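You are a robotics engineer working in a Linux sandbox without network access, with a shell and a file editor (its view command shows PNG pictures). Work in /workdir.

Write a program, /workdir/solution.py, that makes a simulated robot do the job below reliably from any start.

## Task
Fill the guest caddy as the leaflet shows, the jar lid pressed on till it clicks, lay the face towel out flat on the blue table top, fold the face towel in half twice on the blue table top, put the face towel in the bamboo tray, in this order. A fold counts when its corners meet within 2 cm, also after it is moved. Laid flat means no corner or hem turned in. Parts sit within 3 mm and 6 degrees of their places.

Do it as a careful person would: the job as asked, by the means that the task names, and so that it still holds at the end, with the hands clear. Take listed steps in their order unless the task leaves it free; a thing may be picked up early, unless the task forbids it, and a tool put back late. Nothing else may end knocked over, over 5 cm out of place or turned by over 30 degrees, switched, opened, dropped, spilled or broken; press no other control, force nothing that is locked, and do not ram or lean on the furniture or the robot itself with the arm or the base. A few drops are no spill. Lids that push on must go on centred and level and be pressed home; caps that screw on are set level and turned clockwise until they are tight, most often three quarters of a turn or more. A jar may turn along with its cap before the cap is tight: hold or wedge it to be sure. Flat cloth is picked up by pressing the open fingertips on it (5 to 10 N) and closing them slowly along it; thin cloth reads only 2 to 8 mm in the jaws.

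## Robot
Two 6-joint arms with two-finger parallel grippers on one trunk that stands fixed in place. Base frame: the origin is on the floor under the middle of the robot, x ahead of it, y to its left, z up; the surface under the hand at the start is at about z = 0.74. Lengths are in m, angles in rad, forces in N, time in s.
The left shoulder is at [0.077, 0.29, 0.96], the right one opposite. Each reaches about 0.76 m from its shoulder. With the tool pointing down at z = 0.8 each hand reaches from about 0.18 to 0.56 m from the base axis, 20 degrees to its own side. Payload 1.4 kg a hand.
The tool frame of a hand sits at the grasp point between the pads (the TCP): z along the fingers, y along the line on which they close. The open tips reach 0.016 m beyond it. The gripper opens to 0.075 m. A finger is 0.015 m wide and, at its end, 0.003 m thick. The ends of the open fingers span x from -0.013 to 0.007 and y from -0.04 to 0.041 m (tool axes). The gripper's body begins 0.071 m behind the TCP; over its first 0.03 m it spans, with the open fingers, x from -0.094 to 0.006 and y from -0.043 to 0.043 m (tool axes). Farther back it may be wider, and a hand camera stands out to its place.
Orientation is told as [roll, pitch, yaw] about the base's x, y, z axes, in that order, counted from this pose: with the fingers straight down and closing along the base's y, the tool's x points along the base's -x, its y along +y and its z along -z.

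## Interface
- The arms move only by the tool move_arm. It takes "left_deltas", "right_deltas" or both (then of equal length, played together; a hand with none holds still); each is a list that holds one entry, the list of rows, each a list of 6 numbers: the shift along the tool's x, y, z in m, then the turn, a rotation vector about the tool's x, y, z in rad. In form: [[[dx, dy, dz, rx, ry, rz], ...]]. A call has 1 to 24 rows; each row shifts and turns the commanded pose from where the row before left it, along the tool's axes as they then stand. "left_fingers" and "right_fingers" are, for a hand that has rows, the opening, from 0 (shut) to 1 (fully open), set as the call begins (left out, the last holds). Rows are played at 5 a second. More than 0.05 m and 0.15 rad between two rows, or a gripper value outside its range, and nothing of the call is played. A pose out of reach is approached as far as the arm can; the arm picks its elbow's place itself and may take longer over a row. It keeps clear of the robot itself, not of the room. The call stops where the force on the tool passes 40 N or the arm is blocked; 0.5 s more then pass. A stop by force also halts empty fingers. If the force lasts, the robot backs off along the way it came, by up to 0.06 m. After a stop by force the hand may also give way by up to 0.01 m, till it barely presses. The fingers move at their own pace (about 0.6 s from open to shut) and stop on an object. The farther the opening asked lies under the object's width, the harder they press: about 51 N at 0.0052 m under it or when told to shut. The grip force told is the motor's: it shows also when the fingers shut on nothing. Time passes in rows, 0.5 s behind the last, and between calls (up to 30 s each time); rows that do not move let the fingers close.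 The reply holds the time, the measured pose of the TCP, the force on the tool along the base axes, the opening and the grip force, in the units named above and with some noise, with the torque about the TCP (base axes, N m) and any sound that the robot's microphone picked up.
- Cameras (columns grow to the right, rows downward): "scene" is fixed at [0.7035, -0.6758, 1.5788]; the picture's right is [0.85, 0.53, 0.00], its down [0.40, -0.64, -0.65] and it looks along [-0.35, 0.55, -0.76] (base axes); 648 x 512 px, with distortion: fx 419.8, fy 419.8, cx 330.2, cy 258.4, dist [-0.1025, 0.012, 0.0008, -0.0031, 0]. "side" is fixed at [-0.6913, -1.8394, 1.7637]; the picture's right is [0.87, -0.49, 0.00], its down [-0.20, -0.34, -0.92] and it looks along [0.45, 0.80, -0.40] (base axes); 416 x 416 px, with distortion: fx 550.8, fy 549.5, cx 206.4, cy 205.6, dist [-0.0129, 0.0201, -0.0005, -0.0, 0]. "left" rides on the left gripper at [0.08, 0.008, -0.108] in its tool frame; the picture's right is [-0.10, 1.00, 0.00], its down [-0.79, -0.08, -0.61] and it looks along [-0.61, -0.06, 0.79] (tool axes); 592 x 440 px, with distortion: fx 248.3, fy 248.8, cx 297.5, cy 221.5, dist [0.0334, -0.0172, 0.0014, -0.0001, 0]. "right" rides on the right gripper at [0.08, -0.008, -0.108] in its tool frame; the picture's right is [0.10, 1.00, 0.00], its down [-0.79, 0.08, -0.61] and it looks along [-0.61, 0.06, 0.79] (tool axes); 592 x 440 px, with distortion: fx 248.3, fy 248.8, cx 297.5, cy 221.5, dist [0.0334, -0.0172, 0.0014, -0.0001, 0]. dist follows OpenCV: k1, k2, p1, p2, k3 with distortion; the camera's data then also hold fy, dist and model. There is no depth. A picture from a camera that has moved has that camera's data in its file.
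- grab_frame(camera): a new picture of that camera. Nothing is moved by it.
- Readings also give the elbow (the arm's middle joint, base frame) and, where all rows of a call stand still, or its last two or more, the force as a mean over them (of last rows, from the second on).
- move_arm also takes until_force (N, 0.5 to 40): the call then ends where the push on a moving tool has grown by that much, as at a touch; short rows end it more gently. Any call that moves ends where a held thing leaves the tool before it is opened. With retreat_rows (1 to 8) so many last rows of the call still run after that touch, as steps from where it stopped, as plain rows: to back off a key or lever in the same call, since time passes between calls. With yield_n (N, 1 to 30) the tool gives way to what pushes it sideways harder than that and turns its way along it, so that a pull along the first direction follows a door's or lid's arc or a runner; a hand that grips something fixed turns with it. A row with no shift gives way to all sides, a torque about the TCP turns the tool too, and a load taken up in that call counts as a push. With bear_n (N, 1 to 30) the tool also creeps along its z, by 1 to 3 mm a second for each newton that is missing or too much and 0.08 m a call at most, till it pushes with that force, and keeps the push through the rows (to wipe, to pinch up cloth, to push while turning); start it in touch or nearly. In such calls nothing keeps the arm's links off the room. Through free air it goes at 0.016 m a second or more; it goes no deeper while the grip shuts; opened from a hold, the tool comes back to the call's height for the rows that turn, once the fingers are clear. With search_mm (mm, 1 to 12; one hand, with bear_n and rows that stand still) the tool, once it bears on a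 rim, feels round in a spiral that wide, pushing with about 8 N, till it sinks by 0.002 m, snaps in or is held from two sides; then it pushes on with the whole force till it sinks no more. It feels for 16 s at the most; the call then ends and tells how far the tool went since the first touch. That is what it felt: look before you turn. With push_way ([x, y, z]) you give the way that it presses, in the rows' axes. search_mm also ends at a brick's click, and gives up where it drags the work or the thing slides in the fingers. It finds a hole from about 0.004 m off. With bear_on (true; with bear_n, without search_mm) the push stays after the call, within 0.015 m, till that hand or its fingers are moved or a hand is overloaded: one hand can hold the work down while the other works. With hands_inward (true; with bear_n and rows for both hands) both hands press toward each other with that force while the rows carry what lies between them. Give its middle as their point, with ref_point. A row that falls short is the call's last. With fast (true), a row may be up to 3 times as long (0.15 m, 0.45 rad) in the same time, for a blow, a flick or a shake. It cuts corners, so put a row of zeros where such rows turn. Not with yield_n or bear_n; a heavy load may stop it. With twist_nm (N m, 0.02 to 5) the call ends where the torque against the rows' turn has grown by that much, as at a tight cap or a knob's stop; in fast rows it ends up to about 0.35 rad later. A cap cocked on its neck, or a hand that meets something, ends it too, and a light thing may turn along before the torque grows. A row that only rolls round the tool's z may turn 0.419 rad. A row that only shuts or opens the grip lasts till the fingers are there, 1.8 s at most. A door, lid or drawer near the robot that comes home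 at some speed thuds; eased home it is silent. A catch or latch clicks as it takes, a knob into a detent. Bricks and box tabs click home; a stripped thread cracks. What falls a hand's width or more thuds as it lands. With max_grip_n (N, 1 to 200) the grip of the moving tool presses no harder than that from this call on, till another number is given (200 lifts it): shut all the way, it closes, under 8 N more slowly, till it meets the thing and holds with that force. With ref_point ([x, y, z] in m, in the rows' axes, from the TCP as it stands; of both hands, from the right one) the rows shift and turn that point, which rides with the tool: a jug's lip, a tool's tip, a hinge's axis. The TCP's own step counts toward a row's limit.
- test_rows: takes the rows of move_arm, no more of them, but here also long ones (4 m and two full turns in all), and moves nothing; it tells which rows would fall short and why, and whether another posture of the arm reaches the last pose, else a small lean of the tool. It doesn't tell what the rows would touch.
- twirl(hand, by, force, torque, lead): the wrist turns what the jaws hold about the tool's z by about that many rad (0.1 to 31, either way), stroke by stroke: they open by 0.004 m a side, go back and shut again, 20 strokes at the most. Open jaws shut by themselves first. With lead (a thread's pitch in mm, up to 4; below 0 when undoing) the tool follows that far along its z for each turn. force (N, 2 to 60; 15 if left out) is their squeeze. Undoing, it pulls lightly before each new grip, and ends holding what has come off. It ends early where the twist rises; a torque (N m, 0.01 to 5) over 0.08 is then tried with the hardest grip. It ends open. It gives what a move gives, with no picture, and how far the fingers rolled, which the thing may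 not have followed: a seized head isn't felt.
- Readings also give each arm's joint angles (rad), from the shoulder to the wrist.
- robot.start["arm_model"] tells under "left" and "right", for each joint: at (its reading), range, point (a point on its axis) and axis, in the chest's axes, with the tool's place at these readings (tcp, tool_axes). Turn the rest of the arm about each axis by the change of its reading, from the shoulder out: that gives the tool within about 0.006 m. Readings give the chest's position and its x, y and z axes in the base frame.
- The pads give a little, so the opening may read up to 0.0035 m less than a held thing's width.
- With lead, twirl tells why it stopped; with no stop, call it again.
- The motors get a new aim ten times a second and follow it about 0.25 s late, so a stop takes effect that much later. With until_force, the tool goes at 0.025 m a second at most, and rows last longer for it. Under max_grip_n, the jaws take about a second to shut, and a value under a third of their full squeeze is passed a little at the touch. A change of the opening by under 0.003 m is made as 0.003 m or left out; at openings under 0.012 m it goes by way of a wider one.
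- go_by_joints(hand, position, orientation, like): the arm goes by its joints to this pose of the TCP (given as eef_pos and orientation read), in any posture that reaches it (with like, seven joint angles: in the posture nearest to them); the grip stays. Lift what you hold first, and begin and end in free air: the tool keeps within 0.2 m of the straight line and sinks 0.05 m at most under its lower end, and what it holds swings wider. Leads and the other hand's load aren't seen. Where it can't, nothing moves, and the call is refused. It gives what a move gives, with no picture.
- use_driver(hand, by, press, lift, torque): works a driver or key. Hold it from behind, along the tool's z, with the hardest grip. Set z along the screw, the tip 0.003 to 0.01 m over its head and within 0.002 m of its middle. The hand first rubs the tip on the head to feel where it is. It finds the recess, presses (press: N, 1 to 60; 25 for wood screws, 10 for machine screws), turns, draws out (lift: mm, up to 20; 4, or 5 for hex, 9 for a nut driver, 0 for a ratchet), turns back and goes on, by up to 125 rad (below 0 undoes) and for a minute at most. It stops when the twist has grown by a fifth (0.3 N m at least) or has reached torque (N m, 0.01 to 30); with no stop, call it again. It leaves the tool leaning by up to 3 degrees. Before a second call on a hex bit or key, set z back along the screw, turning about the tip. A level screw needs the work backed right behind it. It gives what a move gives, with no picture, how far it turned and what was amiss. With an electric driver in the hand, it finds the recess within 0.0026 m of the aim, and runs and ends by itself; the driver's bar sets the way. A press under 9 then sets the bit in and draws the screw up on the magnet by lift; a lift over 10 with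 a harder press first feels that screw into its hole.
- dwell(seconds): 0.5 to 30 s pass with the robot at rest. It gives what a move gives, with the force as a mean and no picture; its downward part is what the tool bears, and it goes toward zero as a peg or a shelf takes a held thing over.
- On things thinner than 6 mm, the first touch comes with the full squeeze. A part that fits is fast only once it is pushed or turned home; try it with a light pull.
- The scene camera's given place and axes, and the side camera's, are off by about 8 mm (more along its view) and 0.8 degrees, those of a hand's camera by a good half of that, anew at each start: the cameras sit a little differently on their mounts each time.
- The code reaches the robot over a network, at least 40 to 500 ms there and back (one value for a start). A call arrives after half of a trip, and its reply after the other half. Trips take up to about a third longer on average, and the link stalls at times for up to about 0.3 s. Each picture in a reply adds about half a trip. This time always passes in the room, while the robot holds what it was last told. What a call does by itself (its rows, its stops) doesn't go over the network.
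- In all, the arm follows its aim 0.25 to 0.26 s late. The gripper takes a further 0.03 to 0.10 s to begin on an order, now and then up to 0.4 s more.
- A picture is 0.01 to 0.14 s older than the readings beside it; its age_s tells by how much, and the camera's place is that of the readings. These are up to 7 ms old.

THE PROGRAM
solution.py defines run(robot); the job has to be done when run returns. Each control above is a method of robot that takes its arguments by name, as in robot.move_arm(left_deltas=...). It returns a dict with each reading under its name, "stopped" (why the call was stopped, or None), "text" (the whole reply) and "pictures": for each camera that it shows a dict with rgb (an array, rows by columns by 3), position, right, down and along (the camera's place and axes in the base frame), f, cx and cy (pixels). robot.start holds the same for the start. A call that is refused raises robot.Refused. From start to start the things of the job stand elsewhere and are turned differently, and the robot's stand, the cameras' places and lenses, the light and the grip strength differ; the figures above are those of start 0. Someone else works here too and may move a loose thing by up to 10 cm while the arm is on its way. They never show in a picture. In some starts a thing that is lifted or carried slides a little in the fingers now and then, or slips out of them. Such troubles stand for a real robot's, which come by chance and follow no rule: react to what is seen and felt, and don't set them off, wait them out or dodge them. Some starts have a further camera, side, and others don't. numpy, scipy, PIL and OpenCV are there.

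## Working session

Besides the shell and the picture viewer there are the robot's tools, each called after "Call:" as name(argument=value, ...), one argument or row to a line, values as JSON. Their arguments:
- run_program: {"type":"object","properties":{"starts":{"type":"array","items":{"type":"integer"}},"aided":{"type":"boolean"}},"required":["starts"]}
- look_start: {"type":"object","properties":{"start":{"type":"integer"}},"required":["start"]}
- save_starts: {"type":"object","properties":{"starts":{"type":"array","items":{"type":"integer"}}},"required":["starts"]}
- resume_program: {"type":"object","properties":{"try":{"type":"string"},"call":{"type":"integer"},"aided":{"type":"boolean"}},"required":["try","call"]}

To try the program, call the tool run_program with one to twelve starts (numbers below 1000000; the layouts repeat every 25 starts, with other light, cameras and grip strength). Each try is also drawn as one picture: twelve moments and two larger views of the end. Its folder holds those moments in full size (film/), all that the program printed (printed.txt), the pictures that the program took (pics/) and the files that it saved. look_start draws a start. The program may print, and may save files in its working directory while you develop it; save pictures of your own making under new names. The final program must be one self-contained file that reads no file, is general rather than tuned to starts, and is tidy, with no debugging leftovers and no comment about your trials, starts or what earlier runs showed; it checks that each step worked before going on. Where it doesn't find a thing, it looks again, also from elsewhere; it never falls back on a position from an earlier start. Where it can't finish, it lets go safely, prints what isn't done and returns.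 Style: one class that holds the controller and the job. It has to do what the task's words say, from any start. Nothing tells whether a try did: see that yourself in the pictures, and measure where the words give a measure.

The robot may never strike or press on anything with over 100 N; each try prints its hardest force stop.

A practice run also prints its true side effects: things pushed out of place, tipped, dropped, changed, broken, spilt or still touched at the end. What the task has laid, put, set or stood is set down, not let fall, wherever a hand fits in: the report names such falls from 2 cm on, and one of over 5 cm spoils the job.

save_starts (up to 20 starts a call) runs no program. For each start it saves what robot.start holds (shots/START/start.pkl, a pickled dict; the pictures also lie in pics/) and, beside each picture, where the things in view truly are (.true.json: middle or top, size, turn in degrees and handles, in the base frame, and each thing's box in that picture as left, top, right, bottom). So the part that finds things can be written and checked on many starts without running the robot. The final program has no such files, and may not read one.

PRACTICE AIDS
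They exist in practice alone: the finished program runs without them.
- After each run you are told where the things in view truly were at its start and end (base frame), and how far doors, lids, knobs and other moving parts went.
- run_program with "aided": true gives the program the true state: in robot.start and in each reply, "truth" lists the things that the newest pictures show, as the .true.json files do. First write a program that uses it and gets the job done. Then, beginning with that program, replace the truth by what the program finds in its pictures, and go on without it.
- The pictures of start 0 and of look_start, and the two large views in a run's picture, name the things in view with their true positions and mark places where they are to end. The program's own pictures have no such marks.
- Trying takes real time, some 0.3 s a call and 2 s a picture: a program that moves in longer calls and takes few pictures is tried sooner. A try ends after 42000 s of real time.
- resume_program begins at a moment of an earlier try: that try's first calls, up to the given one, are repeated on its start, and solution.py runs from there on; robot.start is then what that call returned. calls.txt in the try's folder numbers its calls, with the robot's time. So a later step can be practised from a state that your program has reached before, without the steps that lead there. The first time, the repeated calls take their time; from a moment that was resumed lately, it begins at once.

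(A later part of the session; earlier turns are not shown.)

View /workdir/view/a.png

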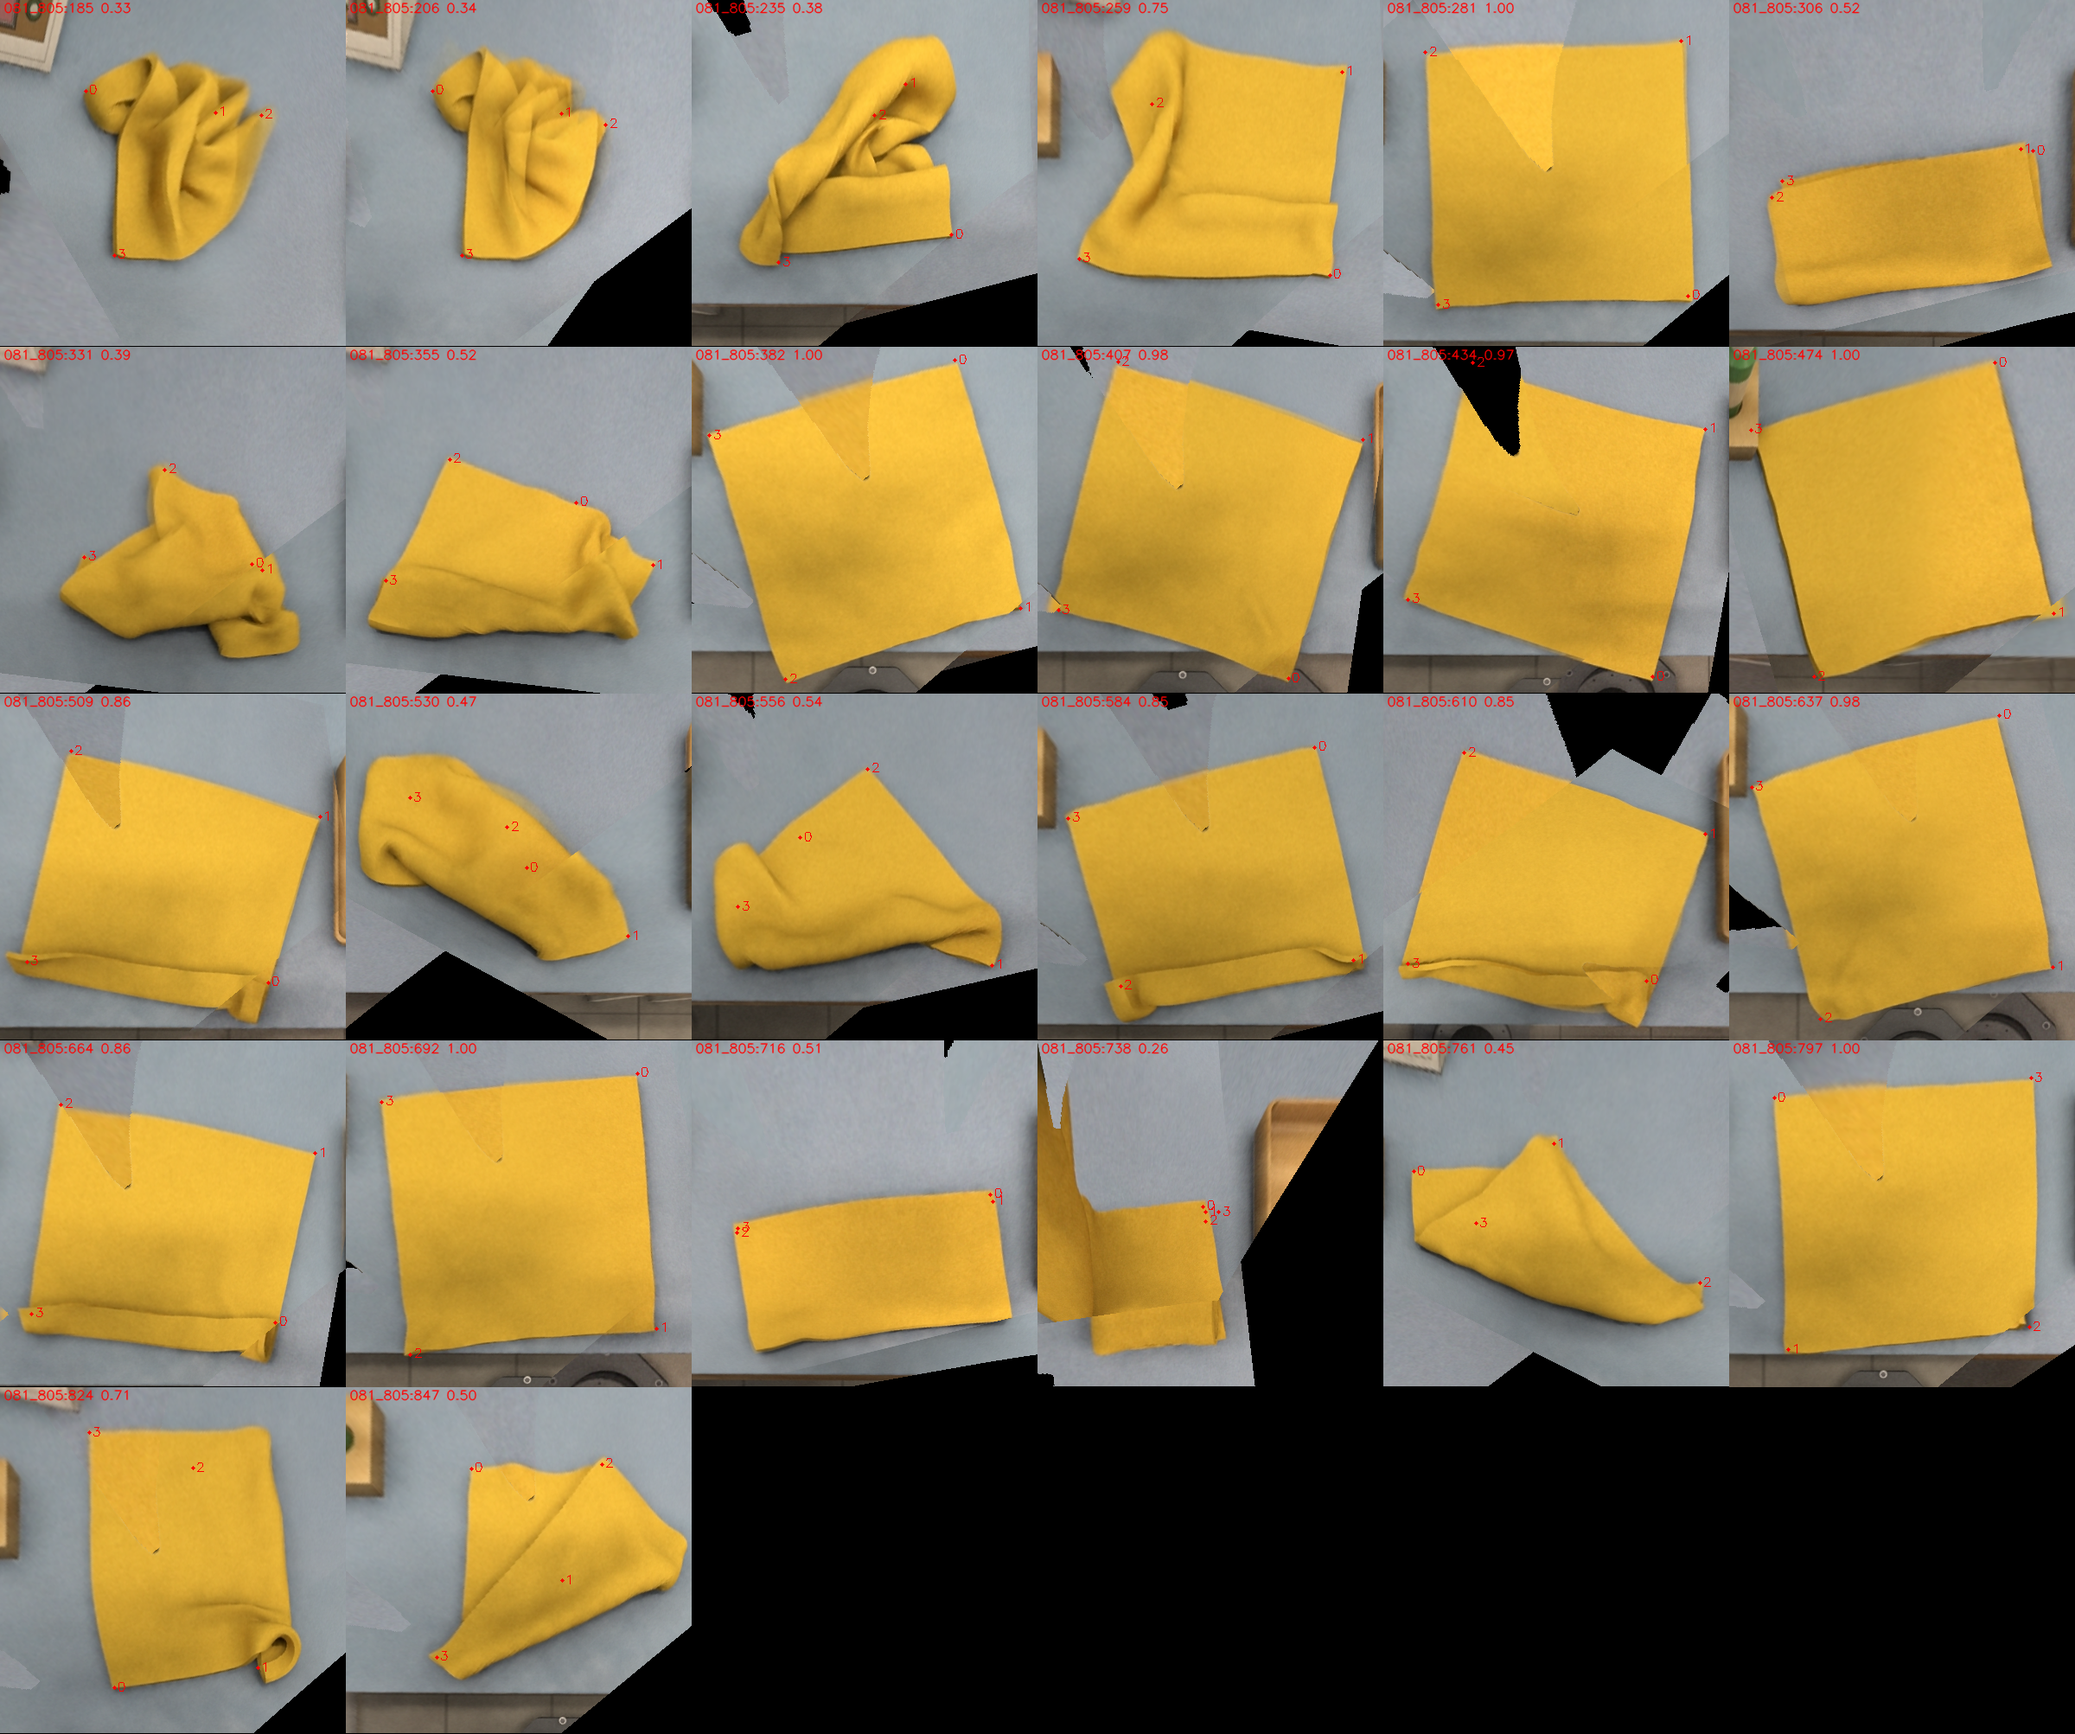

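```bash
cd /workdir/dev; awk -F'[][ ]' '$2>=355 && $2<=410' ../runs/081_start805/log.txt | cut -c1-330 | head -50; cat xw.py | head -80
```

```text
[355 609] look [[538, -127, 743], [465, -215, 749], [588, 20, 743], [447, 94, 748]] open 0.52 near [114, 114, 155, 159] wide 310 [74.9, 74.9] []
[355 609] see_towel neat [] seen 1.00 area 0.0436 [[385, 123], [392, -184], [486, -215], [592, 14]] sides [308, 99, 252, 234] missing [18, 10, 18, 7] misfit 16 rag [22, 24, 7] hems [0.7, 0.9]
[355 609] LAY {'left': ([569, 12], [-0.39, 0.45, 0.0], [0.01, 0.0]), 'right': ([461, -198], [1.1, 0.0, 0.0], [1.59, 0.0])}
[365 623] lay.p1 [[534, -127, 743], [452, -205, 775], [581, 9, 757], [446, 95, 750]] open 0.5 near [113, 113, 144, 160] wide 300 [2.7, 3.9] [[568, 14, 757], [457, -196, 757]]
[372 641] lay.end [[638, -135, 744], [352, -211, 744], [269, 61, 733], [551, 149, 749]] open 1.0 near [296, 284, 284, 295] wide 418 [29.6, 30.4] []
[382 661] look [[638, -135, 744], [352, -211, 744], [269, 61, 733], [551, 149, 749]] open 1.0 near [296, 284, 284, 295] wide 418 [74.9, 74.9] []
[382 661] see_towel neat [0] seen 1.00 area 0.0846 [[268, 64], [360, -210], [636, -135], [552, 146]] sides [289, 286, 293, 296] missing [4, 3, 7, 2] misfit 7 rag [6, 7, 5] hems [0.0, 0.0, 0.0]
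[382 661] LAY {'left': ([541, 131], [-1.29, 0.15, 0.0], [-1.59, 0.0]), 'right': ([615, -125], [0.23, 0.45, 0.0], [-0.01, 0.0])}
[390 681] lay.p1 [[627, -114, 751], [355, -211, 743], [282, 77, 744], [542, 133, 767]] open 0.95 near [261, 289, 266, 261] wide 394 [2.3, 4.3] [[545, 127, 758], [616, -118, 753]]
[397 699] lay.end [[273, -165, 726], [549, -252, 743], [639, 32, 743], [352, 101, 749]] open 0.98 near [277, 289, 295, 277] wide 416 [30.4, 30.0] []
[407 721] look [[273, -165, 726], [549, -252, 743], [639, 32, 743], [352, 101, 749]] open 0.98 near [277, 289, 295, 277] wide 416 [74.9, 74.9] []
[407 721] see_towel neat [0] seen 1.00 area 0.0825 [[359, 105], [275, -167], [548, -248], [635, 33]] sides [285, 285, 295, 285] missing [0, 0, 4, 6] misfit 5 rag [7, 7, 6] hems [0.0, 0.0, 0.0]
[407 721] LAY {'left': ([615, 23], [-0.25, 0.6, 0.0], [0.01, 0.0]), 'right': ([535, -232], [1.27, 0.0, 0.0], [1.59, 0.0])}

import os, re, functools, zlib
def im(v): return (np.asarray(v) * 1000).round().astype(int).tolist()
def jaws(J): return mm([J.reading[h + '_opening'] for h in HANDS])
def tw(J):
    J.robot.grab_frame(camera='scene'); t = J.robot.thing('face towel')
    return None if t is None else np.array(t['own_corners'])
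def rel(J, tag):
    c = tw(J)
    if c is None: return log(tag, 'no truth')
    d = norm(c[:, None, :2] - c[:, :2])
    log(tag, im(c), 'open', J.robot.thing('face towel')['lies_open'], 'near', im(np.sort(d, 1)[:, 1]), 'wide', im(d.max()), jaws(J), [im(J.tip(h)) for h in HANDS if J.tip(h)[2] < .795])
    return c
STEP = ['', 0]
def stage(name, tag):
    f = getattr(GuestCaddyJob, name)
    def g(J, *a, **k):
        STEP[:] = tag, 0
        if tag == 'lay': log('LAY', {h: (im(o.take.tip[:2]), o.take.attitude.round(2).tolist(), o.put.attitude[:2].round(2).tolist()) for h, o in a[0].items()})
        else: log('STEP', tag, a[2:] if tag == 'tug' else '')
        try: return f(J, *a, **k)
        except Trouble as e: log('TROUBLE', tag, e); raise
        finally: rel(J, tag + '.end')
    setattr(GuestCaddyJob, name, g)
for n, t in dict(lay='lay', tug='tug', fold_once='f1', fold_again='f2', put_in_tray='tray', put_cloth_down='down').items(): stage(n, t)
def after(name, tags):
    f = getattr(GuestCaddyJob, name)
    def g(J, *a, **k):
        r = f(J, *a, **k); STEP[1] += 1
        if STEP[0] in tags and inspect.stack()[1].function != 'let_slip': rel(J, '%s.%s%d' % (STEP[0], name[0], STEP[1]))
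        return r
    setattr(GuestCaddyJob, name, g)
after('pinch', ('lay', 'f1', 'tug')); after('scoop', ('f2', 'even', 'tray')); after('carry', ('f2', 'even', 'tray'))
def _seen(J, cl, *a):
    q = quadrangle(cl); rel(J, 'look')
    return f"neat {[n for n, lie in enumerate((FLAT, HALF, QUARTER, STORED)) if neat_corners(cl, lie) is not None]} seen {cl.seen.mean():.2f} area {cl.area:.4f} " + (f"{im(q.corners)} sides {im(q.sides)} missing {im(q.missing)} misfit {im(q.misfit)} rag {[im(raggedness(cl, q.corners, i)) for i in (1, 2, 3)] if q.missing.max() < .03 else ''}" if q else '') + f" hems {[round(float(h.doubt), 1) for h in sorted(hems(cl), key=lambda h: h.doubt)[:3]]}"
spy('see_towel', _seen)
def _logged(f):
    def g(v, c, *a, **k):
        r = f(v, c, *a, **k); log('near', v.hand, im(r), im(r - c.xy)); return r
    return g
near_corner = _logged(near_corner); square_corner = _logged(square_corner)
LIMIT = [14]
_see = GuestCaddyJob.see_towel
def see_towel(J, *a):
    LIMIT[0] -= 1
    if LIMIT[0] < 0: raise SystemError('limit')
    return _see(J, *a)
GuestCaddyJob.see_towel = see_towel
def start_number(robot):
    m = re.search(r'start(\d+)', os.getcwd()); log('cwd', os.getcwd())
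    return int(m.group(1)) if m else zlib.crc32(repr(robot.start['left_joint angles']).encode() + repr(robot.start['right_eef_pos']).encode())
def vary(name, **k):
    log('VARIANT', name, k); setattr(GuestCaddyJob, name, functools.partialmethod(getattr(GuestCaddyJob, name), **k))
def towel_job(robot):
    J = GuestCaddyJob(robot)
    J.find(['caddy', 'tray'], HANDS)
    for n in SEATS:
        t = true_of(J, n)
        if t: J.things[n] = Record(p=t[0], axes=yawed(t[1]))
    return J
```

```bash
cd /workdir/dev; cat > g12.py <<'E'
# g12.py RUN... : outcomes of lays by kind
import glob,re,sys,ast,numpy as np,collections
R=[]
for run in sys.argv[1:]:
  for d in sorted(glob.glob(f'/workdir/runs/{run}_start*')):
    try: L=open(d+'/log.txt').read().split('\n')
    except: continue
    for i,l in enumerate(L):
        m=re.match(r'\[(\d+) (\d+)\] LAY (.*)',l)
        if not m: continue
        P=ast.literal_eval(m[3]); r=dict(run=d[-12:].replace('start',''),call=int(m[1]),P=P)
        for k in range(i-1,max(i-6,-1),-1):
            mm=re.match(r'\[\d+ \d+\] look (\[\[.*?\]\]) open ([\d.]+)',L[k])
            if mm: r['c0']=np.array(eval(mm[1])); r['o0']=float(mm[2]); break
        for k in range(i+1,min(i+25,len(L))):
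            mm=re.match(r'\[\d+ \d+\] lay.p1 (\[\[.*?\]\]) open .* wide \d+ (\[.*?\]) (\[.*\])',L[k])
            if mm: r['c1']=np.array(eval(mm[1])); r['jaws']=eval(mm[2]); r['tips']=np.array(eval(mm[3]))
            mm=re.match(r'\[\d+ \d+\] lay.end (\[\[.*?\]\]) open ([\d.]+)',L[k])
            if mm: r['c2']=np.array(eval(mm[1])); r['o2']=float(mm[2])
            if 'TROUBLE' in L[k]: r['trouble']=L[k][-40:]
            mm=re.match(r'\[\d+ \d+\] see_towel neat \[(.*?)\].*',L[k])
            if mm:
                r['neat']='0' in mm[1]; r['see']=L[k]; r['next']=next((x for x in L[k+1:k+4] if 'STEP' in x or 'LAY' in x),''); break
        if 'c0' in r and 'c2' in r and 'neat' in r: R.append(r)
for r in R:
    t=np.array([r['P'][h][0] for h in ('left','right')]); D=np.linalg.norm(t[:,None]-r['c0'][:,:2],axis=2); j=D.argmin(1)
    r['true']=D.min(1).max()<35 and (j[0]-j[1])%2==1; r['j']=j
    w=t[1]-t[0]; ah=np.array([-w[1],w[0]]); r['over']=int((r['c0'][:,:2].mean(0)-t.mean(0))@ah<0)
    r['side']=sum(abs(np.sin(r['P'][h][2][0]))<.5 for h in ('left','right')); r['f1']='STEP f1' in r['next']
    r['rot']=np.arctan2(ah[1],ah[0])
if __name__=='__main__':
    G=collections.defaultdict(list)
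    for r in R: G[(bool(r['true']),r['over'],int(r['side']))].append(r)
    for k in sorted(G):
        g=G[k]; print('true %s over %d side-grips %d'%k,'n',len(g),'trouble',sum('trouble' in r for r in g),'open>=.95',sum(r['o2']>=.95 for r in g),'neat',sum(r['neat'] for r in g),'f1',sum(r['f1'] for r in g),'mean open %.2f -> %.2f'%(np.mean([r['o0'] for r in g]),np.mean([r['o2'] for r in g])))
E
ls ../runs | cut -c1-3 | uniq | tail -30 | tr '\n' ' '; python g12.py 07? 08?; echo; python g12.py 06?
```

```text
052 053 054 055 056 057 058 059 060 061 062 063 064 065 066 067 068 069 070 071 072 073 074 075 076 077 078 079 080 081 true False over 0 side-grips 0 n 44 trouble 1 open>=.95 1 neat 1 f1 1 mean open 0.45 -> 0.62
true False over 0 side-grips 1 n 39 trouble 2 open>=.95 1 neat 0 f1 0 mean open 0.40 -> 0.56
true False over 0 side-grips 2 n 1 trouble 0 open>=.95 0 neat 0 f1 0 mean open 0.85 -> 0.53
true False over 1 side-grips 0 n 24 trouble 3 open>=.95 4 neat 4 f1 4 mean open 0.46 -> 0.64
true False over 1 side-grips 1 n 29 trouble 7 open>=.95 2 neat 1 f1 0 mean open 0.43 -> 0.59
true False over 1 side-grips 2 n 7 trouble 0 open>=.95 0 neat 0 f1 0 mean open 0.37 -> 0.43
true True over 0 side-grips 0 n 53 trouble 3 open>=.95 40 neat 27 f1 27 mean open 0.79 -> 0.91
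true True over 0 side-grips 1 n 47 trouble 1 open>=.95 35 neat 19 f1 20 mean open 0.56 -> 0.90
true True over 0 side-grips 2 n 16 trouble 0 open>=.95 12 neat 3 f1 3 mean open 0.37 -> 0.95
true True over 1 side-grips 0 n 94 trouble 4 open>=.95 86 neat 73 f1 73 mean open 0.80 -> 0.97
true True over 1 side-grips 1 n 107 trouble 6 open>=.95 56 neat 31 f1 16 mean open 0.74 -> 0.88
true True over 1 side-grips 2 n 7 trouble 1 open>=.95 0 neat 0 f1 0 mean open 0.70 -> 0.79
```

```bash
cd /workdir/dev; cat > g13.py <<'E'
import sys; key=eval(sys.argv[1]); sys.argv[1:]=['07?','08?']
from g12 import *
for r in R:
    if (int(r['true']),r['over'],int(r['side']))==key and 'trouble' not in r:
        c=r['c2']; j=r['j']; o=[[k for k in range(4) if k not in j and (k-jj)%2][0] for jj in j]
        s=[abs(np.sin(r['P'][h][2][0]))<.5 for h in ('left','right')]
        print(r['run'][-7:],r['call'],'%.2f>%.2f'%(r['o0'],r['o2']),'N' if r['neat'] else '-','F' if r['f1'] else '-','LR'[s.index(True)] if any(s) else '','rot %.1f'%r['rot'],'nx',c[j,0],'z',c[j,2]-740,'len',np.linalg.norm(c[j,:2]-c[o,:2],axis=1).round().astype(int),'fz',c[o,2]-740,'jaws',r.get('jaws'),'py',[r['P'][h][2][0] for h in ('left','right')])
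E
python g13.py '(1,1,1)' | cut -c1-150
```

```text
075_440 210 0.70>1.00 N F R rot 1.2 nx [288 220] z [17  6] len [289 292] fz [7 8] jaws [4.2, 3.8] py [-1.59, -0.01]
075_440 332 0.70>0.99 - - R rot 0.2 nx [285 252] z [4 3] len [291 292] fz [3 3] jaws [4.2, 2.3] py [-1.59, -0.01]
075_440 357 0.99>0.99 N F L rot -0.1 nx [218 317] z [12  5] len [291 292] fz [ 3 13] jaws [4.2, 2.7] py [0.01, 1.59]
075_447 405 0.76>0.87 - - R rot 0.6 nx [371 350] z [19 18] len [213 223] fz [6 3] jaws [2.5, 3.4] py [-1.59, -0.01]
075_447 430 0.87>0.88 - - L rot -0.1 nx [354 387] z [22 15] len [225 244] fz [6 5] jaws [2.3, 4.0] py [0.01, 1.59]
075_451 55 0.58>0.98 - - R rot 0.9 nx [294 225] z [  8 -24] len [293 274] fz [ 3 10] jaws [3.8, 4.1] py [-1.59, -0.01]
075_451 85 0.98>1.00 N F R rot 1.3 nx [289 263] z [ 9 16] len [294 292] fz [4 3] jaws [4.1, 3.5] py [-1.59, -0.01]
075_451 335 0.44>0.89 - - L rot -1.0 nx [532 316] z [ 9 14] len [296 285] fz [ 3 -3] jaws [2.2, 2.4] py [0.01, 1.59]
075_456 407 0.59>0.99 N - L rot -0.7 nx [185 251] z [4 3] len [295 290] fz [8 6] jaws [2.4, 2.4] py [0.01, 1.59]
075_457 403 0.62>0.93 - - L rot 1.2 nx [204 241] z [4 4] len [237 297] fz [2 3] jaws [4.8, 2.9] py [0.01, -1.56]
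075_476 103 1.00>0.89 - - L rot -0.0 nx [275 337] z [37 25] len [228 230] fz [4 3] jaws [3.6, 2.7] py [0.01, 1.59]
075_490 180 0.65>0.99 N F R rot 0.6 nx [282 235] z [3 3] len [293 293] fz [12  4] jaws [3.8, 2.4] py [-1.59, -0.01]
075_490 368 0.70>0.98 N F R rot 0.6 nx [302 216] z [10  8] len [292 289] fz [3 3] jaws [2.7, 3.8] py [-1.59, -0.01]
075_501 206 0.57>1.00 N - L rot -1.0 nx [233 303] z [-1  3] len [296 288] fz [7 3] jaws [2.3, 3.6] py [0.01, 1.59]
076_506 213 0.80>1.00 N - R rot 0.3 nx [225 186] z [3 5] len [295 294] fz [13  3] jaws [3.9, 3.2] py [-1.59, -0.01]
076_526 68 0.99>0.86 - - L rot -0.0 nx [289 331] z [10 13] len [192 241] fz [7 3] jaws [3.4, 3.6] py [0.01, 1.59]
076_526 102 0.86>1.00 N F L rot 0.3 nx [271 285] z [ 9 11] len [289 293] fz [3 3] jaws [3.1, 3.9] py [0.01, 1.59]
076_531 350 0.62>0.95 - - R rot 0.9 nx [219 170] z [ 3 19] len [289 282] fz [3 9] jaws [3.2, 3.7] py [-1.59, -0.01]
076_551 299 0.65>0.95 - - R rot 1.0 nx [279 250] z [12 14] len [291 290] fz [3 3] jaws [3.6, 2.4] py [-1.59, -0.01]
076_551 325 0.95>0.89 - - R rot 1.5 nx [349 287] z [22 38] len [231 229] fz [5 6] jaws [4.4, 3.3] py [-1.59, -0.01]
076_551 352 0.89>0.99 - - L rot -0.2 nx [218 298] z [-19   4] len [288 297] fz [3 6] jaws [3.6, 2.6] py [0.01, 1.59]
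076_565 200 0.55>0.79 - - R rot 1.0 nx [282 294] z [27 38] len [212 241] fz [2 3] jaws [2.5, 2.5] py [-1.59, -0.01]
076_565 254 0.45>1.00 N F L rot -1.0 nx [232 311] z [3 3] len [294 290] fz [3 6] jaws [4.0, 2.5] py [0.01, 1.59]
076_576 48 0.51>0.88 - - R rot 0.9 nx [315 302] z [42 22] len [260 220] fz [3 9] jaws [2.7, 4.0] py [-1.59, -0.01]
076_576 74 0.88>1.00 N - L rot -0.2 nx [221 281] z [13  4] len [291 297] fz [3 3] jaws [3.6, 4.2] py [0.01, 1.59]
076_576 131 1.00>0.87 - - L rot -0.0 nx [310 329] z [10 33] len [183 249] fz [10  3] jaws [3.6, 4.0] py [0.01, 1.59]
076_576 188 1.00>1.00 - - L rot -0.0 nx [219 280] z [-20   5] len [272 297] fz [11  3] jaws [3.4, 4.0] py [0.01, 1.59]
076_601 49 0.64>0.99 - - R rot 1.0 nx [289 232] z [14  3] len [295 284] fz [ 3 16] jaws [4.0, 4.0] py [-1.59, -0.01]
076_601 77 0.99>0.99 - - R rot 1.4 nx [290 226] z [3 3] len [297 277] fz [3 3] jaws [2.5, 4.0] py [-1.59, -0.01]
076_601 106 0.99>0.87 - - R rot 1.4 nx [323 325] z [37  9] len [257 194] fz [ 3 10] jaws [3.7, 4.0] py [-1.59, -0.01]
076_601 135 0.87>1.00 N - L rot -0.2 nx [229 283] z [-8  4] len [285 297] fz [3 3] jaws [2.8, 4.0] py [0.01, 1.59]
076_626 43 0.87>0.86 - - L rot -0.0 nx [287 328] z [23  9] len [215 231] fz [4 3] jaws [3.4, 3.8] py [0.01, -1.56]
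076_626 290 0.84>0.89 - - L rot 0.4 nx [314 349] z [31 10] len [234 231] fz [3 4] jaws [2.5, 4.0] py [0.01, 1.59]
076_651 48 0.97>0.99 - - L rot -0.1 nx [223 288] z [-37  16] len [273 291] fz [9 3] jaws [3.5, 4.2] py [0.01, 1.59]
076_651 403 0.94>1.00 N - L rot -0.1 nx [222 291] z [-5  7] len [287 296] fz [5 6] jaws [3.5, 4.0] py [0.01, 1.59]
076_676 502 0.55>0.86 - - R rot 1.0 nx [328 321] z [40 24] len [250 201] fz [3 3] jaws [2.9, 3.8] py [-1.59, -0.01]
079_556 44 0.50>1.00 N - L rot -1.4 nx [174 233] z [-1  3] len [297 290] fz [3 3] jaws [2.3, 3.9] py [0.01, 1.59]
079_590 322 0.51>0.86 - - R rot 1.0 nx [276 333] z [14  9] len [288 159] fz [3 3] jaws [4.0, 5.0] py [-1.59, -0.01]
079_590 350 0.86>1.00 N F L rot -0.3 nx [244 277] z [15 14] len [289 291] fz [3 5] jaws [3.3, 4.3] py [0.01, 1.59]
079_615 338 0.42>0.87 - - R rot 1.1 nx [303 305] z [40 28] len [271 197] fz [3 3] jaws [2.7, 4.6] py [-1.59, -0.01]
079_615 370 0.87>1.00 N F L rot -0.3 nx [239 283] z [ 3 15] len [288 296] fz [3 3] jaws [2.7, 4.2] py [0.01, 1.59]
079_665 312 0.57>0.88 - - R rot 0.9 nx [340 307] z [34 28] len [238 226] fz [3 3] jaws [3.4, 3.4] py [-1.59, -0.01]
079_665 338 0.88>0.88 - - L rot -0.2 nx [312 338] z [17 14] len [232 239] fz [3 3] jaws [2.2, 3.4] py [0.01, 1.59]
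079_665 365 0.88>0.99 N F R rot 0.1 nx [282 256] z [9 8] len [290 292] fz [3 3] jaws [3.6, 4.3] py [-1.59, -0.01]
079_681 43 0.45>0.99 - - L rot -1.4 nx [171 226] z [-12   9] len [285 295] fz [3 3] jaws [3.8, 3.2] py [0.01, 1.59]
079_681 272 0.45>0.98 - - L rot -0.8 nx [174 229] z [-10   3] len [281 293] fz [4 3] jaws [4.2, 3.8] py [0.01, 1.59]
079_690 191 0.81>1.00 N F R rot 1.2 nx [271 218] z [ 3 16] len [294 290] fz [6 3] jaws [3.8, 4.6] py [-1.59, -0.01]
079_701 200 0.51>0.86 - - L rot 0.1 nx [313 327] z [24 21] len [205 232] fz [4 3] jaws [3.7, 3.9] py [0.01, 1.59]
080_715 369 0.83>0.98 - - R rot 0.4 nx [281 213] z [7 8] len [295 293] fz [3 5] jaws [3.4, 4.0] py [-1.59, -0.01]
080_715 397 0.98>0.99 N F L rot -0.3 nx [207 279] z [8 6] len [285 299] fz [3 3] jaws [4.3, 4.0] py [0.01, 1.59]
080_726 219 0.81>0.84 - - R rot 0.4 nx [304 306] z [28 20] len [246 217] fz [3 5] jaws [4.6, 3.5] py [-1.59, -0.01]
080_726 427 0.99>0.87 - - L rot -0.0 nx [298 342] z [9 9] len [183 235] fz [3 3] jaws [3.8, 3.8] py [0.01, 1.59]
080_726 456 0.87>0.96 - - L rot 0.3 nx [228 311] z [-1  3] len [286 294] fz [3 3] jaws [3.5, 2.4] py [0.01, 1.59]
080_751 465 0.73>1.00 - - R rot 1.3 nx [299 233] z [ 3 -3] len [288 293] fz [3 3] jaws [3.4, 2.8] py [-1.59, -0.01]
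080_751 500 1.00>1.00 N - L rot -0.2 nx [222 292] z [7 3] len [286 296] fz [3 8] jaws [3.6, 3.6] py [0.01, 1.59]
080_776 49 0.57>0.99 N - R rot 0.9 nx [307 226] z [ 3 -3] len [296 283] fz [ 3 19] jaws [2.7, 4.0] py [-1.59, -0.01]
080_776 76 0.99>1.00 - - R rot 1.3 nx [288 220] z [  8 -13] len [297 290] fz [3 3] jaws [3.7, 3.9] py [-1.59, -0.01]
080_776 115 1.00>0.98 - - L rot -0.3 nx [229 284] z [14 15] len [290 293] fz [3 3] jaws [2.5, 3.7] py [0.01, 1.59]
080_801 54 0.54>0.86 - - R rot 0.9 nx [335 324] z [23  9] len [232 192] fz [3 8] jaws [2.6, 3.8] py [-1.59, -0.01]
080_801 84 0.86>0.88 - - L rot -0.2 nx [289 324] z [24 36] len [213 242] fz [3 3] jaws [3.8, 3.8] py [0.01, 1.59]
080_801 282 0.37>0.66 - - L rot -0.6 nx [314 322] z [ 9 23] len [199 106] fz [ 3 12] jaws [3.8, 4.2] py [0.01, 1.59]
080_801 313 0.66>0.98 N - R rot -0.3 nx [292 244] z [8 0] len [294 291] fz [3 3] jaws [3.8, 2.6] py [-1.59, -0.01]
080_801 341 0.98>0.87 - - R rot 1.4 nx [346 297] z [23 19] len [238 230] fz [12  4] jaws [3.8, 2.6] py [-1.59, -0.01]
080_801 377 0.87>0.88 - - L rot -0.2 nx [297 335] z [27 11] len [237 236] fz [4 5] jaws [2.9, 3.8] py [0.01, 1.59]
081_803 187 0.37>0.74 - - R rot 0.7 nx [343 310] z [26  8] len [219 142] fz [ 3 32] jaws [4.1, 2.9] py [-1.79, -0.21]
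081_803 290 0.70>0.77 - - R rot 1.0 nx [374 289] z [22  9] len [175 181] fz [ 3 26] jaws [3.8, 4.1] py [-1.79, -0.21]
081_803 347 0.44>0.97 - - L rot -1.1 nx [288 254] z [17  3] len [291 262] fz [3 3] jaws [2.6, 4.6] py [-0.19, 1.39]
081_805 355 0.52>1.00 N - L rot -0.5 nx [269 352] z [-7  4] len [295 296] fz [9 4] jaws [2.7, 3.9] py [0.01, 1.59]
081_805 382 1.00>0.98 N - R rot 0.3 nx [352 273] z [  9 -14] len [295 289] fz [3 3] jaws [2.3, 4.3] py [-1.59, -0.01]
081_805 434 0.97>1.00 N - L rot -0.3 nx [278 352] z [9 3] len [295 297] fz [3 3] jaws [2.7, 2.3] py [0.01, 1.59]
081_805 474 1.00>0.86 - - R rot 0.3 nx [377 355] z [41 19] len [250 200] fz [3 3] jaws [2.7, 3.5] py [-1.59, -0.01]
081_805 556 0.54>0.85 - - L rot -0.9 nx [348 379] z [32 41] len [203 249] fz [3 3] jaws [4.7, 3.1] py [0.01, 1.59]
081_805 584 0.85>0.85 - - R rot 0.3 nx [374 356] z [37  9] len [253 182] fz [3 3] jaws [3.5, 3.5] py [-1.59, -0.01]
081_805 610 0.85>0.98 N - L rot -0.3 nx [273 333] z [-22   4] len [279 298] fz [3 3] jaws [3.5, 3.1] py [0.01, 1.59]
081_805 637 0.98>0.86 - - R rot 0.3 nx [386 376] z [24 20] len [244 201] fz [3 3] jaws [3.1, 2.7] py [-1.59, -0.01]
081_805 664 0.86>1.00 N F L rot -0.2 nx [302 332] z [8 8] len [294 296] fz [3 3] jaws [2.7, 3.1] py [0.01, 1.59]
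081_805 761 0.45>1.00 - - L rot -0.8 nx [308 334] z [12 16] len [291 288] fz [3 3] jaws [2.7, 4.3] py [0.01, 1.59]
081_807 308 0.93>1.00 - - L rot -0.2 nx [234 289] z [6 6] len [296 293] fz [ 6 10] jaws [2.4, 4.8] py [0.01, 1.59]
081_807 335 1.00>0.99 - - L rot 0.2 nx [234 263] z [ 8 10] len [290 292] fz [3 3] jaws [2.4, 4.1] py [0.01, 1.59]
081_807 364 0.99>0.99 - - L rot 0.1 nx [238 289] z [5 6] len [294 293] fz [4 3] jaws [2.4, 5.1] py [0.01, 1.59]
081_807 418 0.37>0.37 - - L rot -1.0 nx [301 320] z [10 36] len [185 176] fz [17 19] jaws [4.8, 4.4] py [0.01, 1.59]
081_807 476 0.47>0.33 - - R rot 1.1 nx [488 330] z [22 50] len [135 125] fz [3 3] jaws [74.5, 5.4] py [-1.59, -0.01]
081_812 239 0.66>0.35 - - R rot 1.1 nx [302 571] z [33 12] len [273 142] fz [27  3] jaws [3.9, 75.0] py [-1.59, -0.01]
081_812 342 0.53>0.77 - - L rot -1.1 nx [297 281] z [ 9 31] len [202 224] fz [3 3] jaws [3.5, 2.7] py [0.01, 1.59]
081_812 622 0.46>0.97 - - R rot 0.8 nx [257 214] z [3 3] len [291 297] fz [12  3] jaws [4.5, 2.6] py [-1.59, -0.01]
081_812 804 0.47>0.87 - - L rot -1.1 nx [300 312] z [25 37] len [203 245] fz [4 3] jaws [3.9, 3.0] py [0.01, 1.59]
081_813 187 0.96>0.82 - - L rot 0.0 nx [335 370] z [9 8] len [202 235] fz [8 3] jaws [4.9, 5.3] py [0.01, 1.59]
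081_813 294 0.57>0.88 - - R rot 1.0 nx [299 255] z [22  5] len [251 298] fz [3 4] jaws [3.8, 2.4] py [-1.59, -0.01]
081_813 323 0.88>0.42 - - L rot 0.0 nx [309 581] z [28  7] len [242 188] fz [12  3] jaws [5.3, 74.5] py [0.01, 1.59]
081_813 659 0.97>0.87 - - L rot -0.0 nx [310 346] z [42 20] len [211 234] fz [3 3] jaws [3.5, 3.5] py [0.01, 1.59]
081_813 728 0.98>0.89 - - L rot -0.0 nx [310 347] z [ 9 19] len [220 231] fz [3 3] jaws [4.6, 3.5] py [0.01, 1.59]
081_814 296 0.53>0.99 N F R rot 0.9 nx [329 315] z [ 5 17] len [296 292] fz [3 3] jaws [5.0, 3.9] py [-1.59, -0.01]
081_817 370 0.39>0.84 - - R rot 1.0 nx [328 327] z [14  8] len [235 195] fz [3 4] jaws [4.6, 3.2] py [-1.59, -0.01]
081_817 718 0.76>1.00 N F L rot 0.1 nx [221 281] z [14  3] len [287 296] fz [3 8] jaws [3.8, 3.6] py [0.01, 1.59]
081_819 365 0.83>0.83 - - L rot -0.1 nx [340 388] z [11 26] len [173 191] fz [3 3] jaws [4.1, 2.2] py [0.01, 1.59]
081_819 393 0.83>0.85 - - L rot 0.2 nx [324 288] z [3 1] len [196 294] fz [3 9] jaws [4.1, 3.7] py [0.01, 1.59]
081_820 373 0.40>0.62 - - R rot 0.1 nx [310 301] z [22 13] len [269 133] fz [22 24] jaws [2.8, 4.1] py [-1.59, -0.01]
081_820 408 0.62>0.37 - - R rot 1.0 nx [300 515] z [19 40] len [234  82] fz [3 3] jaws [3.7, 75.0] py [-1.59, -0.01]
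081_823 331 0.62>0.99 N F R rot 0.6 nx [258 197] z [12  9] len [295 291] fz [3 5] jaws [3.2, 3.9] py [-1.59, -0.01]
081_823 583 0.60>0.95 - - R rot 0.4 nx [294 232] z [3 3] len [292 291] fz [5 3] jaws [2.3, 2.8] py [-1.59, -0.01]
081_824 582 0.50>1.00 N - R rot 0.8 nx [352 284] z [3 2] len [294 295] fz [6 3] jaws [3.1, 2.4] py [-1.59, -0.01]
```

```bash
cd /workdir/dev; for k in '(1,0,0)' '(1,0,1)' '(1,0,2)' '(1,1,0)'; do echo $k; python g13.py "$k" | grep -v ' N F' | cut -c1-140; done
```

```text
(1,0,0)
075_447 480 0.93>1.00 - -  rot -0.0 nx [342 354] z [3 3] len [293 279] fz [8 3] jaws [3.8, 2.7] py [-1.59, 1.59]
075_453 257 0.46>0.79 - -  rot 0.1 nx [245 293] z [12 13] len [228 134] fz [3 3] jaws [3.8, 3.8] py [1.56, 1.59]
075_457 126 0.35>1.00 - -  rot 0.4 nx [271 267] z [7 8] len [290 251] fz [5 3] jaws [3.9, 3.6] py [-1.59, -1.56]
075_476 226 0.35>1.00 - -  rot -0.2 nx [271 290] z [8 4] len [289 294] fz [ 3 10] jaws [4.3, 2.7] py [-1.59, -1.56]
075_476 251 1.00>0.99 - -  rot 0.1 nx [296 293] z [7 3] len [290 292] fz [ 3 10] jaws [3.1, 3.9] py [-1.59, 1.59]
075_476 275 0.99>0.99 - -  rot -0.0 nx [293 295] z [6 3] len [293 289] fz [ 3 10] jaws [3.9, 3.9] py [-1.59, -1.56]
076_576 368 1.00>1.00 - -  rot -0.0 nx [296 304] z [7 4] len [275 297] fz [9 3] jaws [2.9, 2.3] py [-1.59, -1.56]
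076_651 74 0.99>0.92 - -  rot 0.2 nx [359 292] z [ 3 11] len [192 291] fz [9 3] jaws [3.4, 2.6] py [-1.59, 1.59]
079_665 184 0.44>0.49 - -  rot 0.4 nx [251 325] z [3 3] len [258 168] fz [4 3] jaws [2.9, 7.3] py [1.56, 1.59]
081_803 625 0.75>0.99 - -  rot -0.1 nx [202 209] z [3 5] len [273 292] fz [3 3] jaws [3.5, 4.3] py [1.56, 1.59]
081_805 797 1.00>0.71 - -  rot -1.5 nx [381 404] z [ 3 22] len [296 243] fz [3 3] jaws [3.9, 5.1] py [1.56, -1.56]
081_807 143 0.35>0.99 - -  rot 0.4 nx [274 259] z [11 19] len [289 265] fz [4 3] jaws [4.1, 3.4] py [-1.59, -1.56]
081_807 171 0.99>1.00 - -  rot -0.1 nx [308 308] z [ 5 12] len [300 292] fz [3 3] jaws [4.8, 2.7] py [-1.59, 1.59]
081_812 176 0.48>0.59 - -  rot -0.5 nx [286 531] z [3 3] len [204  67] fz [4 3] jaws [3.4, 74.8] py [1.56, 1.59]
081_813 159 1.00>0.96 - -  rot 0.0 nx [298 302] z [6 4] len [249 257] fz [3 3] jaws [3.8, 3.2] py [-1.59, 1.59]
081_813 211 0.82>0.82 - -  rot 0.1 nx [363 395] z [9 5] len [212 216] fz [8 3] jaws [6.6, 4.2] py [-1.59, 1.59]
081_813 238 0.82>0.88 - -  rot 0.1 nx [368 384] z [ 9 11] len [224 224] fz [8 3] jaws [7.0, 4.2] py [-1.59, 1.59]
081_813 262 0.88>0.57 - -  rot 0.0 nx [524 332] z [16 27] len [235 189] fz [12  3] jaws [74.5, 8.4] py [-1.59, 1.59]
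081_813 629 0.59>0.97 - -  rot 0.3 nx [300 288] z [6 3] len [251 283] fz [3 3] jaws [4.2, 3.8] py [-1.59, 1.59]
081_819 283 0.47>0.96 - -  rot -0.3 nx [326 321] z [3 3] len [258 292] fz [4 3] jaws [4.1, 4.1] py [-1.59, 1.59]
081_819 309 0.96>0.96 - -  rot -0.0 nx [324 319] z [3 3] len [258 293] fz [4 3] jaws [4.1, 4.1] py [-1.59, 1.59]
081_819 552 0.93>0.69 - -  rot 0.1 nx [409 397] z [34  3] len [193 217] fz [9 3] jaws [3.7, 5.6] py [-1.59, 1.59]
081_819 573 0.69>0.59 - -  rot -0.1 nx [397 400] z [14  3] len [117 212] fz [9 3] jaws [8.1, 4.1] py [-1.59, 1.59]
(1,0,1)
075_440 22 0.35>0.98 - - L rot 1.0 nx [277 294] z [10 14] len [292 284] fz [3 3] jaws [2.7, 2.3] py [0.01, -1.56]
075_451 21 0.31>0.58 - - R rot 0.8 nx [315 287] z [ 3 12] len [283 125] fz [3 9] jaws [4.3, 3.2] py [-1.59, -0.01]
075_465 22 0.35>0.98 - - L rot 1.0 nx [278 299] z [ 3 13] len [287 288] fz [3 3] jaws [3.0, 2.5] py [0.01, -1.56]
075_476 21 0.31>0.51 - - R rot 0.8 nx [329 278] z [16  3] len [222 130] fz [3 3] jaws [3.7, 4.3] py [-1.59, -0.01]
075_476 355 1.00>0.97 - - L rot -1.5 nx [291 303] z [3 9] len [292 292] fz [5 6] jaws [3.1, 2.7] py [0.01, 1.59]
076_515 22 0.35>0.99 - - L rot 1.0 nx [281 303] z [ 3 12] len [288 289] fz [3 3] jaws [3.3, 2.7] py [0.01, -1.56]
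076_526 43 0.74>0.99 - - R rot 0.1 nx [299 288] z [ 6 11] len [289 292] fz [3 3] jaws [3.4, 3.6] py [-1.59, -0.01]
076_540 19 0.35>1.00 - - L rot 1.0 nx [273 283] z [10  8] len [295 270] fz [3 3] jaws [2.7, 2.9] py [0.01, -1.56]
076_551 378 0.99>0.90 - - R rot 0.3 nx [364 290] z [ 3 17] len [187 291] fz [3 7] jaws [3.7, 3.4] py [-1.59, -0.01]
076_576 21 0.31>0.51 - - R rot 0.8 nx [299 294] z [3 3] len [280 157] fz [3 3] jaws [4.4, 3.8] py [-1.59, -0.01]
076_576 397 1.00>1.00 - - R rot 0.0 nx [288 290] z [7 3] len [278 294] fz [9 3] jaws [2.7, 3.8] py [-1.59, -0.01]
076_601 22 0.31>0.64 - - R rot 0.8 nx [289 288] z [3 3] len [280 123] fz [3 3] jaws [3.1, 4.7] py [-1.59, -0.01]
076_651 21 0.31>0.97 - - R rot 0.8 nx [306 283] z [ 3 17] len [297 285] fz [3 3] jaws [3.2, 3.1] py [-1.59, -0.01]
076_651 375 0.35>0.94 - - R rot -0.4 nx [299 272] z [3 3] len [287 294] fz [3 3] jaws [4.0, 2.7] py [-1.59, -0.01]
079_590 21 0.35>0.99 - F L rot 1.0 nx [276 294] z [18 11] len [294 284] fz [3 3] jaws [2.6, 2.6] py [0.01, -1.56]
079_640 19 0.35>0.99 - - L rot 1.0 nx [278 297] z [15  7] len [293 267] fz [3 3] jaws [3.1, 3.2] py [0.01, -1.56]
079_665 51 0.42>1.00 - - L rot -0.1 nx [280 304] z [10  8] len [294 278] fz [3 3] jaws [2.7, 2.7] py [0.01, 1.59]
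079_690 147 0.38>0.81 - - R rot -1.3 nx [277 236] z [10  3] len [279 247] fz [ 3 25] jaws [2.4, 3.4] py [1.56, -0.01]
080_740 73 0.47>1.00 - - L rot 0.1 nx [278 301] z [11  6] len [292 277] fz [3 3] jaws [2.5, 2.9] py [0.01, 1.59]
080_776 21 0.31>0.57 - - R rot 0.8 nx [320 291] z [9 8] len [284 117] fz [3 3] jaws [3.2, 4.3] py [-1.59, -0.01]
080_801 21 0.31>0.54 - - R rot 0.8 nx [301 289] z [3 6] len [284 144] fz [3 3] jaws [3.8, 4.2] py [-1.59, -0.01]
081_803 655 0.99>0.97 - - L rot 0.0 nx [195 203] z [3 6] len [282 292] fz [3 3] jaws [3.5, 2.6] py [0.01, 1.59]
081_805 235 0.38>0.75 - - R rot 0.1 nx [413 394] z [4 3] len [198 235] fz [ 4 13] jaws [6.6, 2.7] py [1.56, -0.01]
081_813 134 0.34>1.00 - - L rot 0.5 nx [288 297] z [9 3] len [296 263] fz [3 3] jaws [3.5, 3.5] py [0.01, -1.56]
081_817 442 0.51>0.73 - - R rot 0.5 nx [352 304] z [3 3] len [131 229] fz [3 5] jaws [5.9, 2.5] py [-1.59, -0.01]
081_823 609 0.95>0.99 - - R rot -0.2 nx [293 265] z [3 3] len [293 286] fz [5 3] jaws [3.7, 3.7] py [-1.59, -0.01]
081_824 394 0.92>0.97 - - R rot -0.1 nx [359 326] z [5 3] len [288 260] fz [3 3] jaws [2.9, 3.4] py [-1.59, -0.01]
(1,0,2)
075_456 19 0.33>0.97 - - L rot 0.8 nx [230 227] z [ 4 13] len [292 283] fz [3 3] jaws [3.0, 3.8] py [0.01, -0.01]
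076_506 18 0.33>0.95 - - L rot 0.8 nx [226 226] z [ 9 21] len [289 282] fz [3 3] jaws [2.6, 4.1] py [0.01, -0.01]
076_531 18 0.33>0.95 - - L rot 0.8 nx [230 227] z [ 9 20] len [295 282] fz [3 3] jaws [2.7, 4.0] py [0.01, -0.01]
076_626 21 0.31>0.87 - - L rot 0.8 nx [325 319] z [ 8 18] len [265 248] fz [3 3] jaws [2.7, 5.5] py [0.01, -0.01]
079_581 44 0.49>0.97 - - L rot -0.5 nx [229 222] z [14  6] len [294 267] fz [3 3] jaws [2.6, 4.5] py [0.01, -0.01]
079_656 18 0.33>0.97 - - L rot 0.8 nx [227 232] z [3 9] len [290 288] fz [3 3] jaws [2.9, 3.8] py [0.01, -0.01]
080_706 18 0.33>0.96 - - L rot 0.8 nx [226 227] z [ 3 17] len [293 286] fz [3 3] jaws [3.2, 3.8] py [0.01, -0.01]
080_715 48 0.41>0.97 - - L rot -0.1 nx [282 275] z [10  9] len [296 273] fz [3 3] jaws [2.5, 4.0] py [0.01, -0.01]
080_731 47 0.45>0.93 - - L rot -0.6 nx [231 223] z [15 27] len [297 249] fz [3 3] jaws [2.6, 3.9] py [0.01, -0.01]
080_756 18 0.33>0.97 - - L rot 0.8 nx [232 225] z [7 8] len [294 289] fz [3 3] jaws [2.6, 3.9] py [0.01, -0.01]
080_765 145 0.42>0.88 - - L rot -0.5 nx [269 325] z [8 3] len [291 220] fz [3 3] jaws [2.7, 6.3] py [0.01, -0.01]
080_781 18 0.33>0.94 - - L rot 0.8 nx [233 233] z [ 3 17] len [289 280] fz [3 3] jaws [3.0, 3.9] py [0.01, -0.01]
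080_790 48 0.43>0.97 - - L rot -0.2 nx [279 277] z [12  5] len [292 264] fz [3 3] jaws [3.1, 4.3] py [0.01, -0.01]
(1,1,0)
075_451 188 0.83>0.94 - -  rot 0.0 nx [290 308] z [6 3] len [258 254] fz [3 3] jaws [3.5, 3.5] py [-1.59, 1.59]
075_451 213 0.94>0.89 - -  rot 0.1 nx [347 328] z [10 18] len [223 225] fz [3 3] jaws [3.5, 6.2] py [-1.59, -1.56]
075_476 77 0.80>1.00 - -  rot 0.1 nx [293 283] z [4 3] len [293 298] fz [6 3] jaws [3.6, 4.1] py [-1.59, 1.59]
075_476 325 0.90>1.00 - -  rot 0.1 nx [275 287] z [14  6] len [293 292] fz [3 5] jaws [2.7, 2.7] py [-1.59, 1.59]
076_526 420 0.52>0.80 - -  rot 0.1 nx [347 361] z [10  9] len [191 178] fz [3 3] jaws [2.9, 4.2] py [-1.59, 1.59]
076_576 100 1.00>1.00 - -  rot 0.2 nx [310 280] z [3 7] len [271 295] fz [3 3] jaws [2.9, 4.0] py [-1.59, 1.59]
076_576 163 0.87>1.00 - -  rot 0.3 nx [297 276] z [3 6] len [281 294] fz [3 3] jaws [3.2, 4.0] py [-1.59, 1.59]
076_576 222 1.00>1.00 - -  rot 0.3 nx [284 275] z [3 5] len [280 296] fz [3 3] jaws [3.0, 4.2] py [-1.59, 1.59]
076_576 254 1.00>1.00 - -  rot 0.0 nx [287 278] z [10  4] len [281 296] fz [10  3] jaws [3.4, 4.0] py [-1.59, 1.59]
076_576 341 0.74>1.00 - -  rot 0.2 nx [291 282] z [6 5] len [277 297] fz [9 3] jaws [3.8, 4.0] py [-1.59, 1.59]
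076_576 422 1.00>1.00 - -  rot 0.1 nx [267 280] z [3 8] len [280 295] fz [3 8] jaws [2.9, 4.0] py [-1.59, -1.56]
080_726 400 0.83>0.99 - -  rot 0.4 nx [293 277] z [16  3] len [285 294] fz [3 3] jaws [2.8, 2.8] py [-1.59, 1.59]
080_751 187 0.65>0.94 - -  rot 0.2 nx [290 282] z [7 3] len [255 256] fz [3 3] jaws [3.6, 3.4] py [-1.59, -1.56]
080_751 215 0.94>0.90 - -  rot -0.0 nx [382 374] z [9 9] len [227 227] fz [4 3] jaws [5.6, 5.4] py [-1.59, 1.59]
081_807 568 0.80>1.00 - -  rot 0.3 nx [299 292] z [ 3 15] len [287 292] fz [3 3] jaws [3.1, 5.1] py [-1.59, 1.59]
081_813 685 0.87>0.98 - -  rot 0.2 nx [295 291] z [15  3] len [284 276] fz [3 3] jaws [3.2, 2.8] py [-1.59, 1.59]
081_820 227 0.43>0.99 - -  rot 0.6 nx [290 271] z [18  8] len [290 294] fz [3 3] jaws [3.0, 4.1] py [-1.59, 1.59]
081_824 248 0.48>0.96 - -  rot 0.3 nx [337 322] z [ 3 13] len [252 291] fz [3 3] jaws [2.4, 2.9] py [-1.59, 1.59]
```

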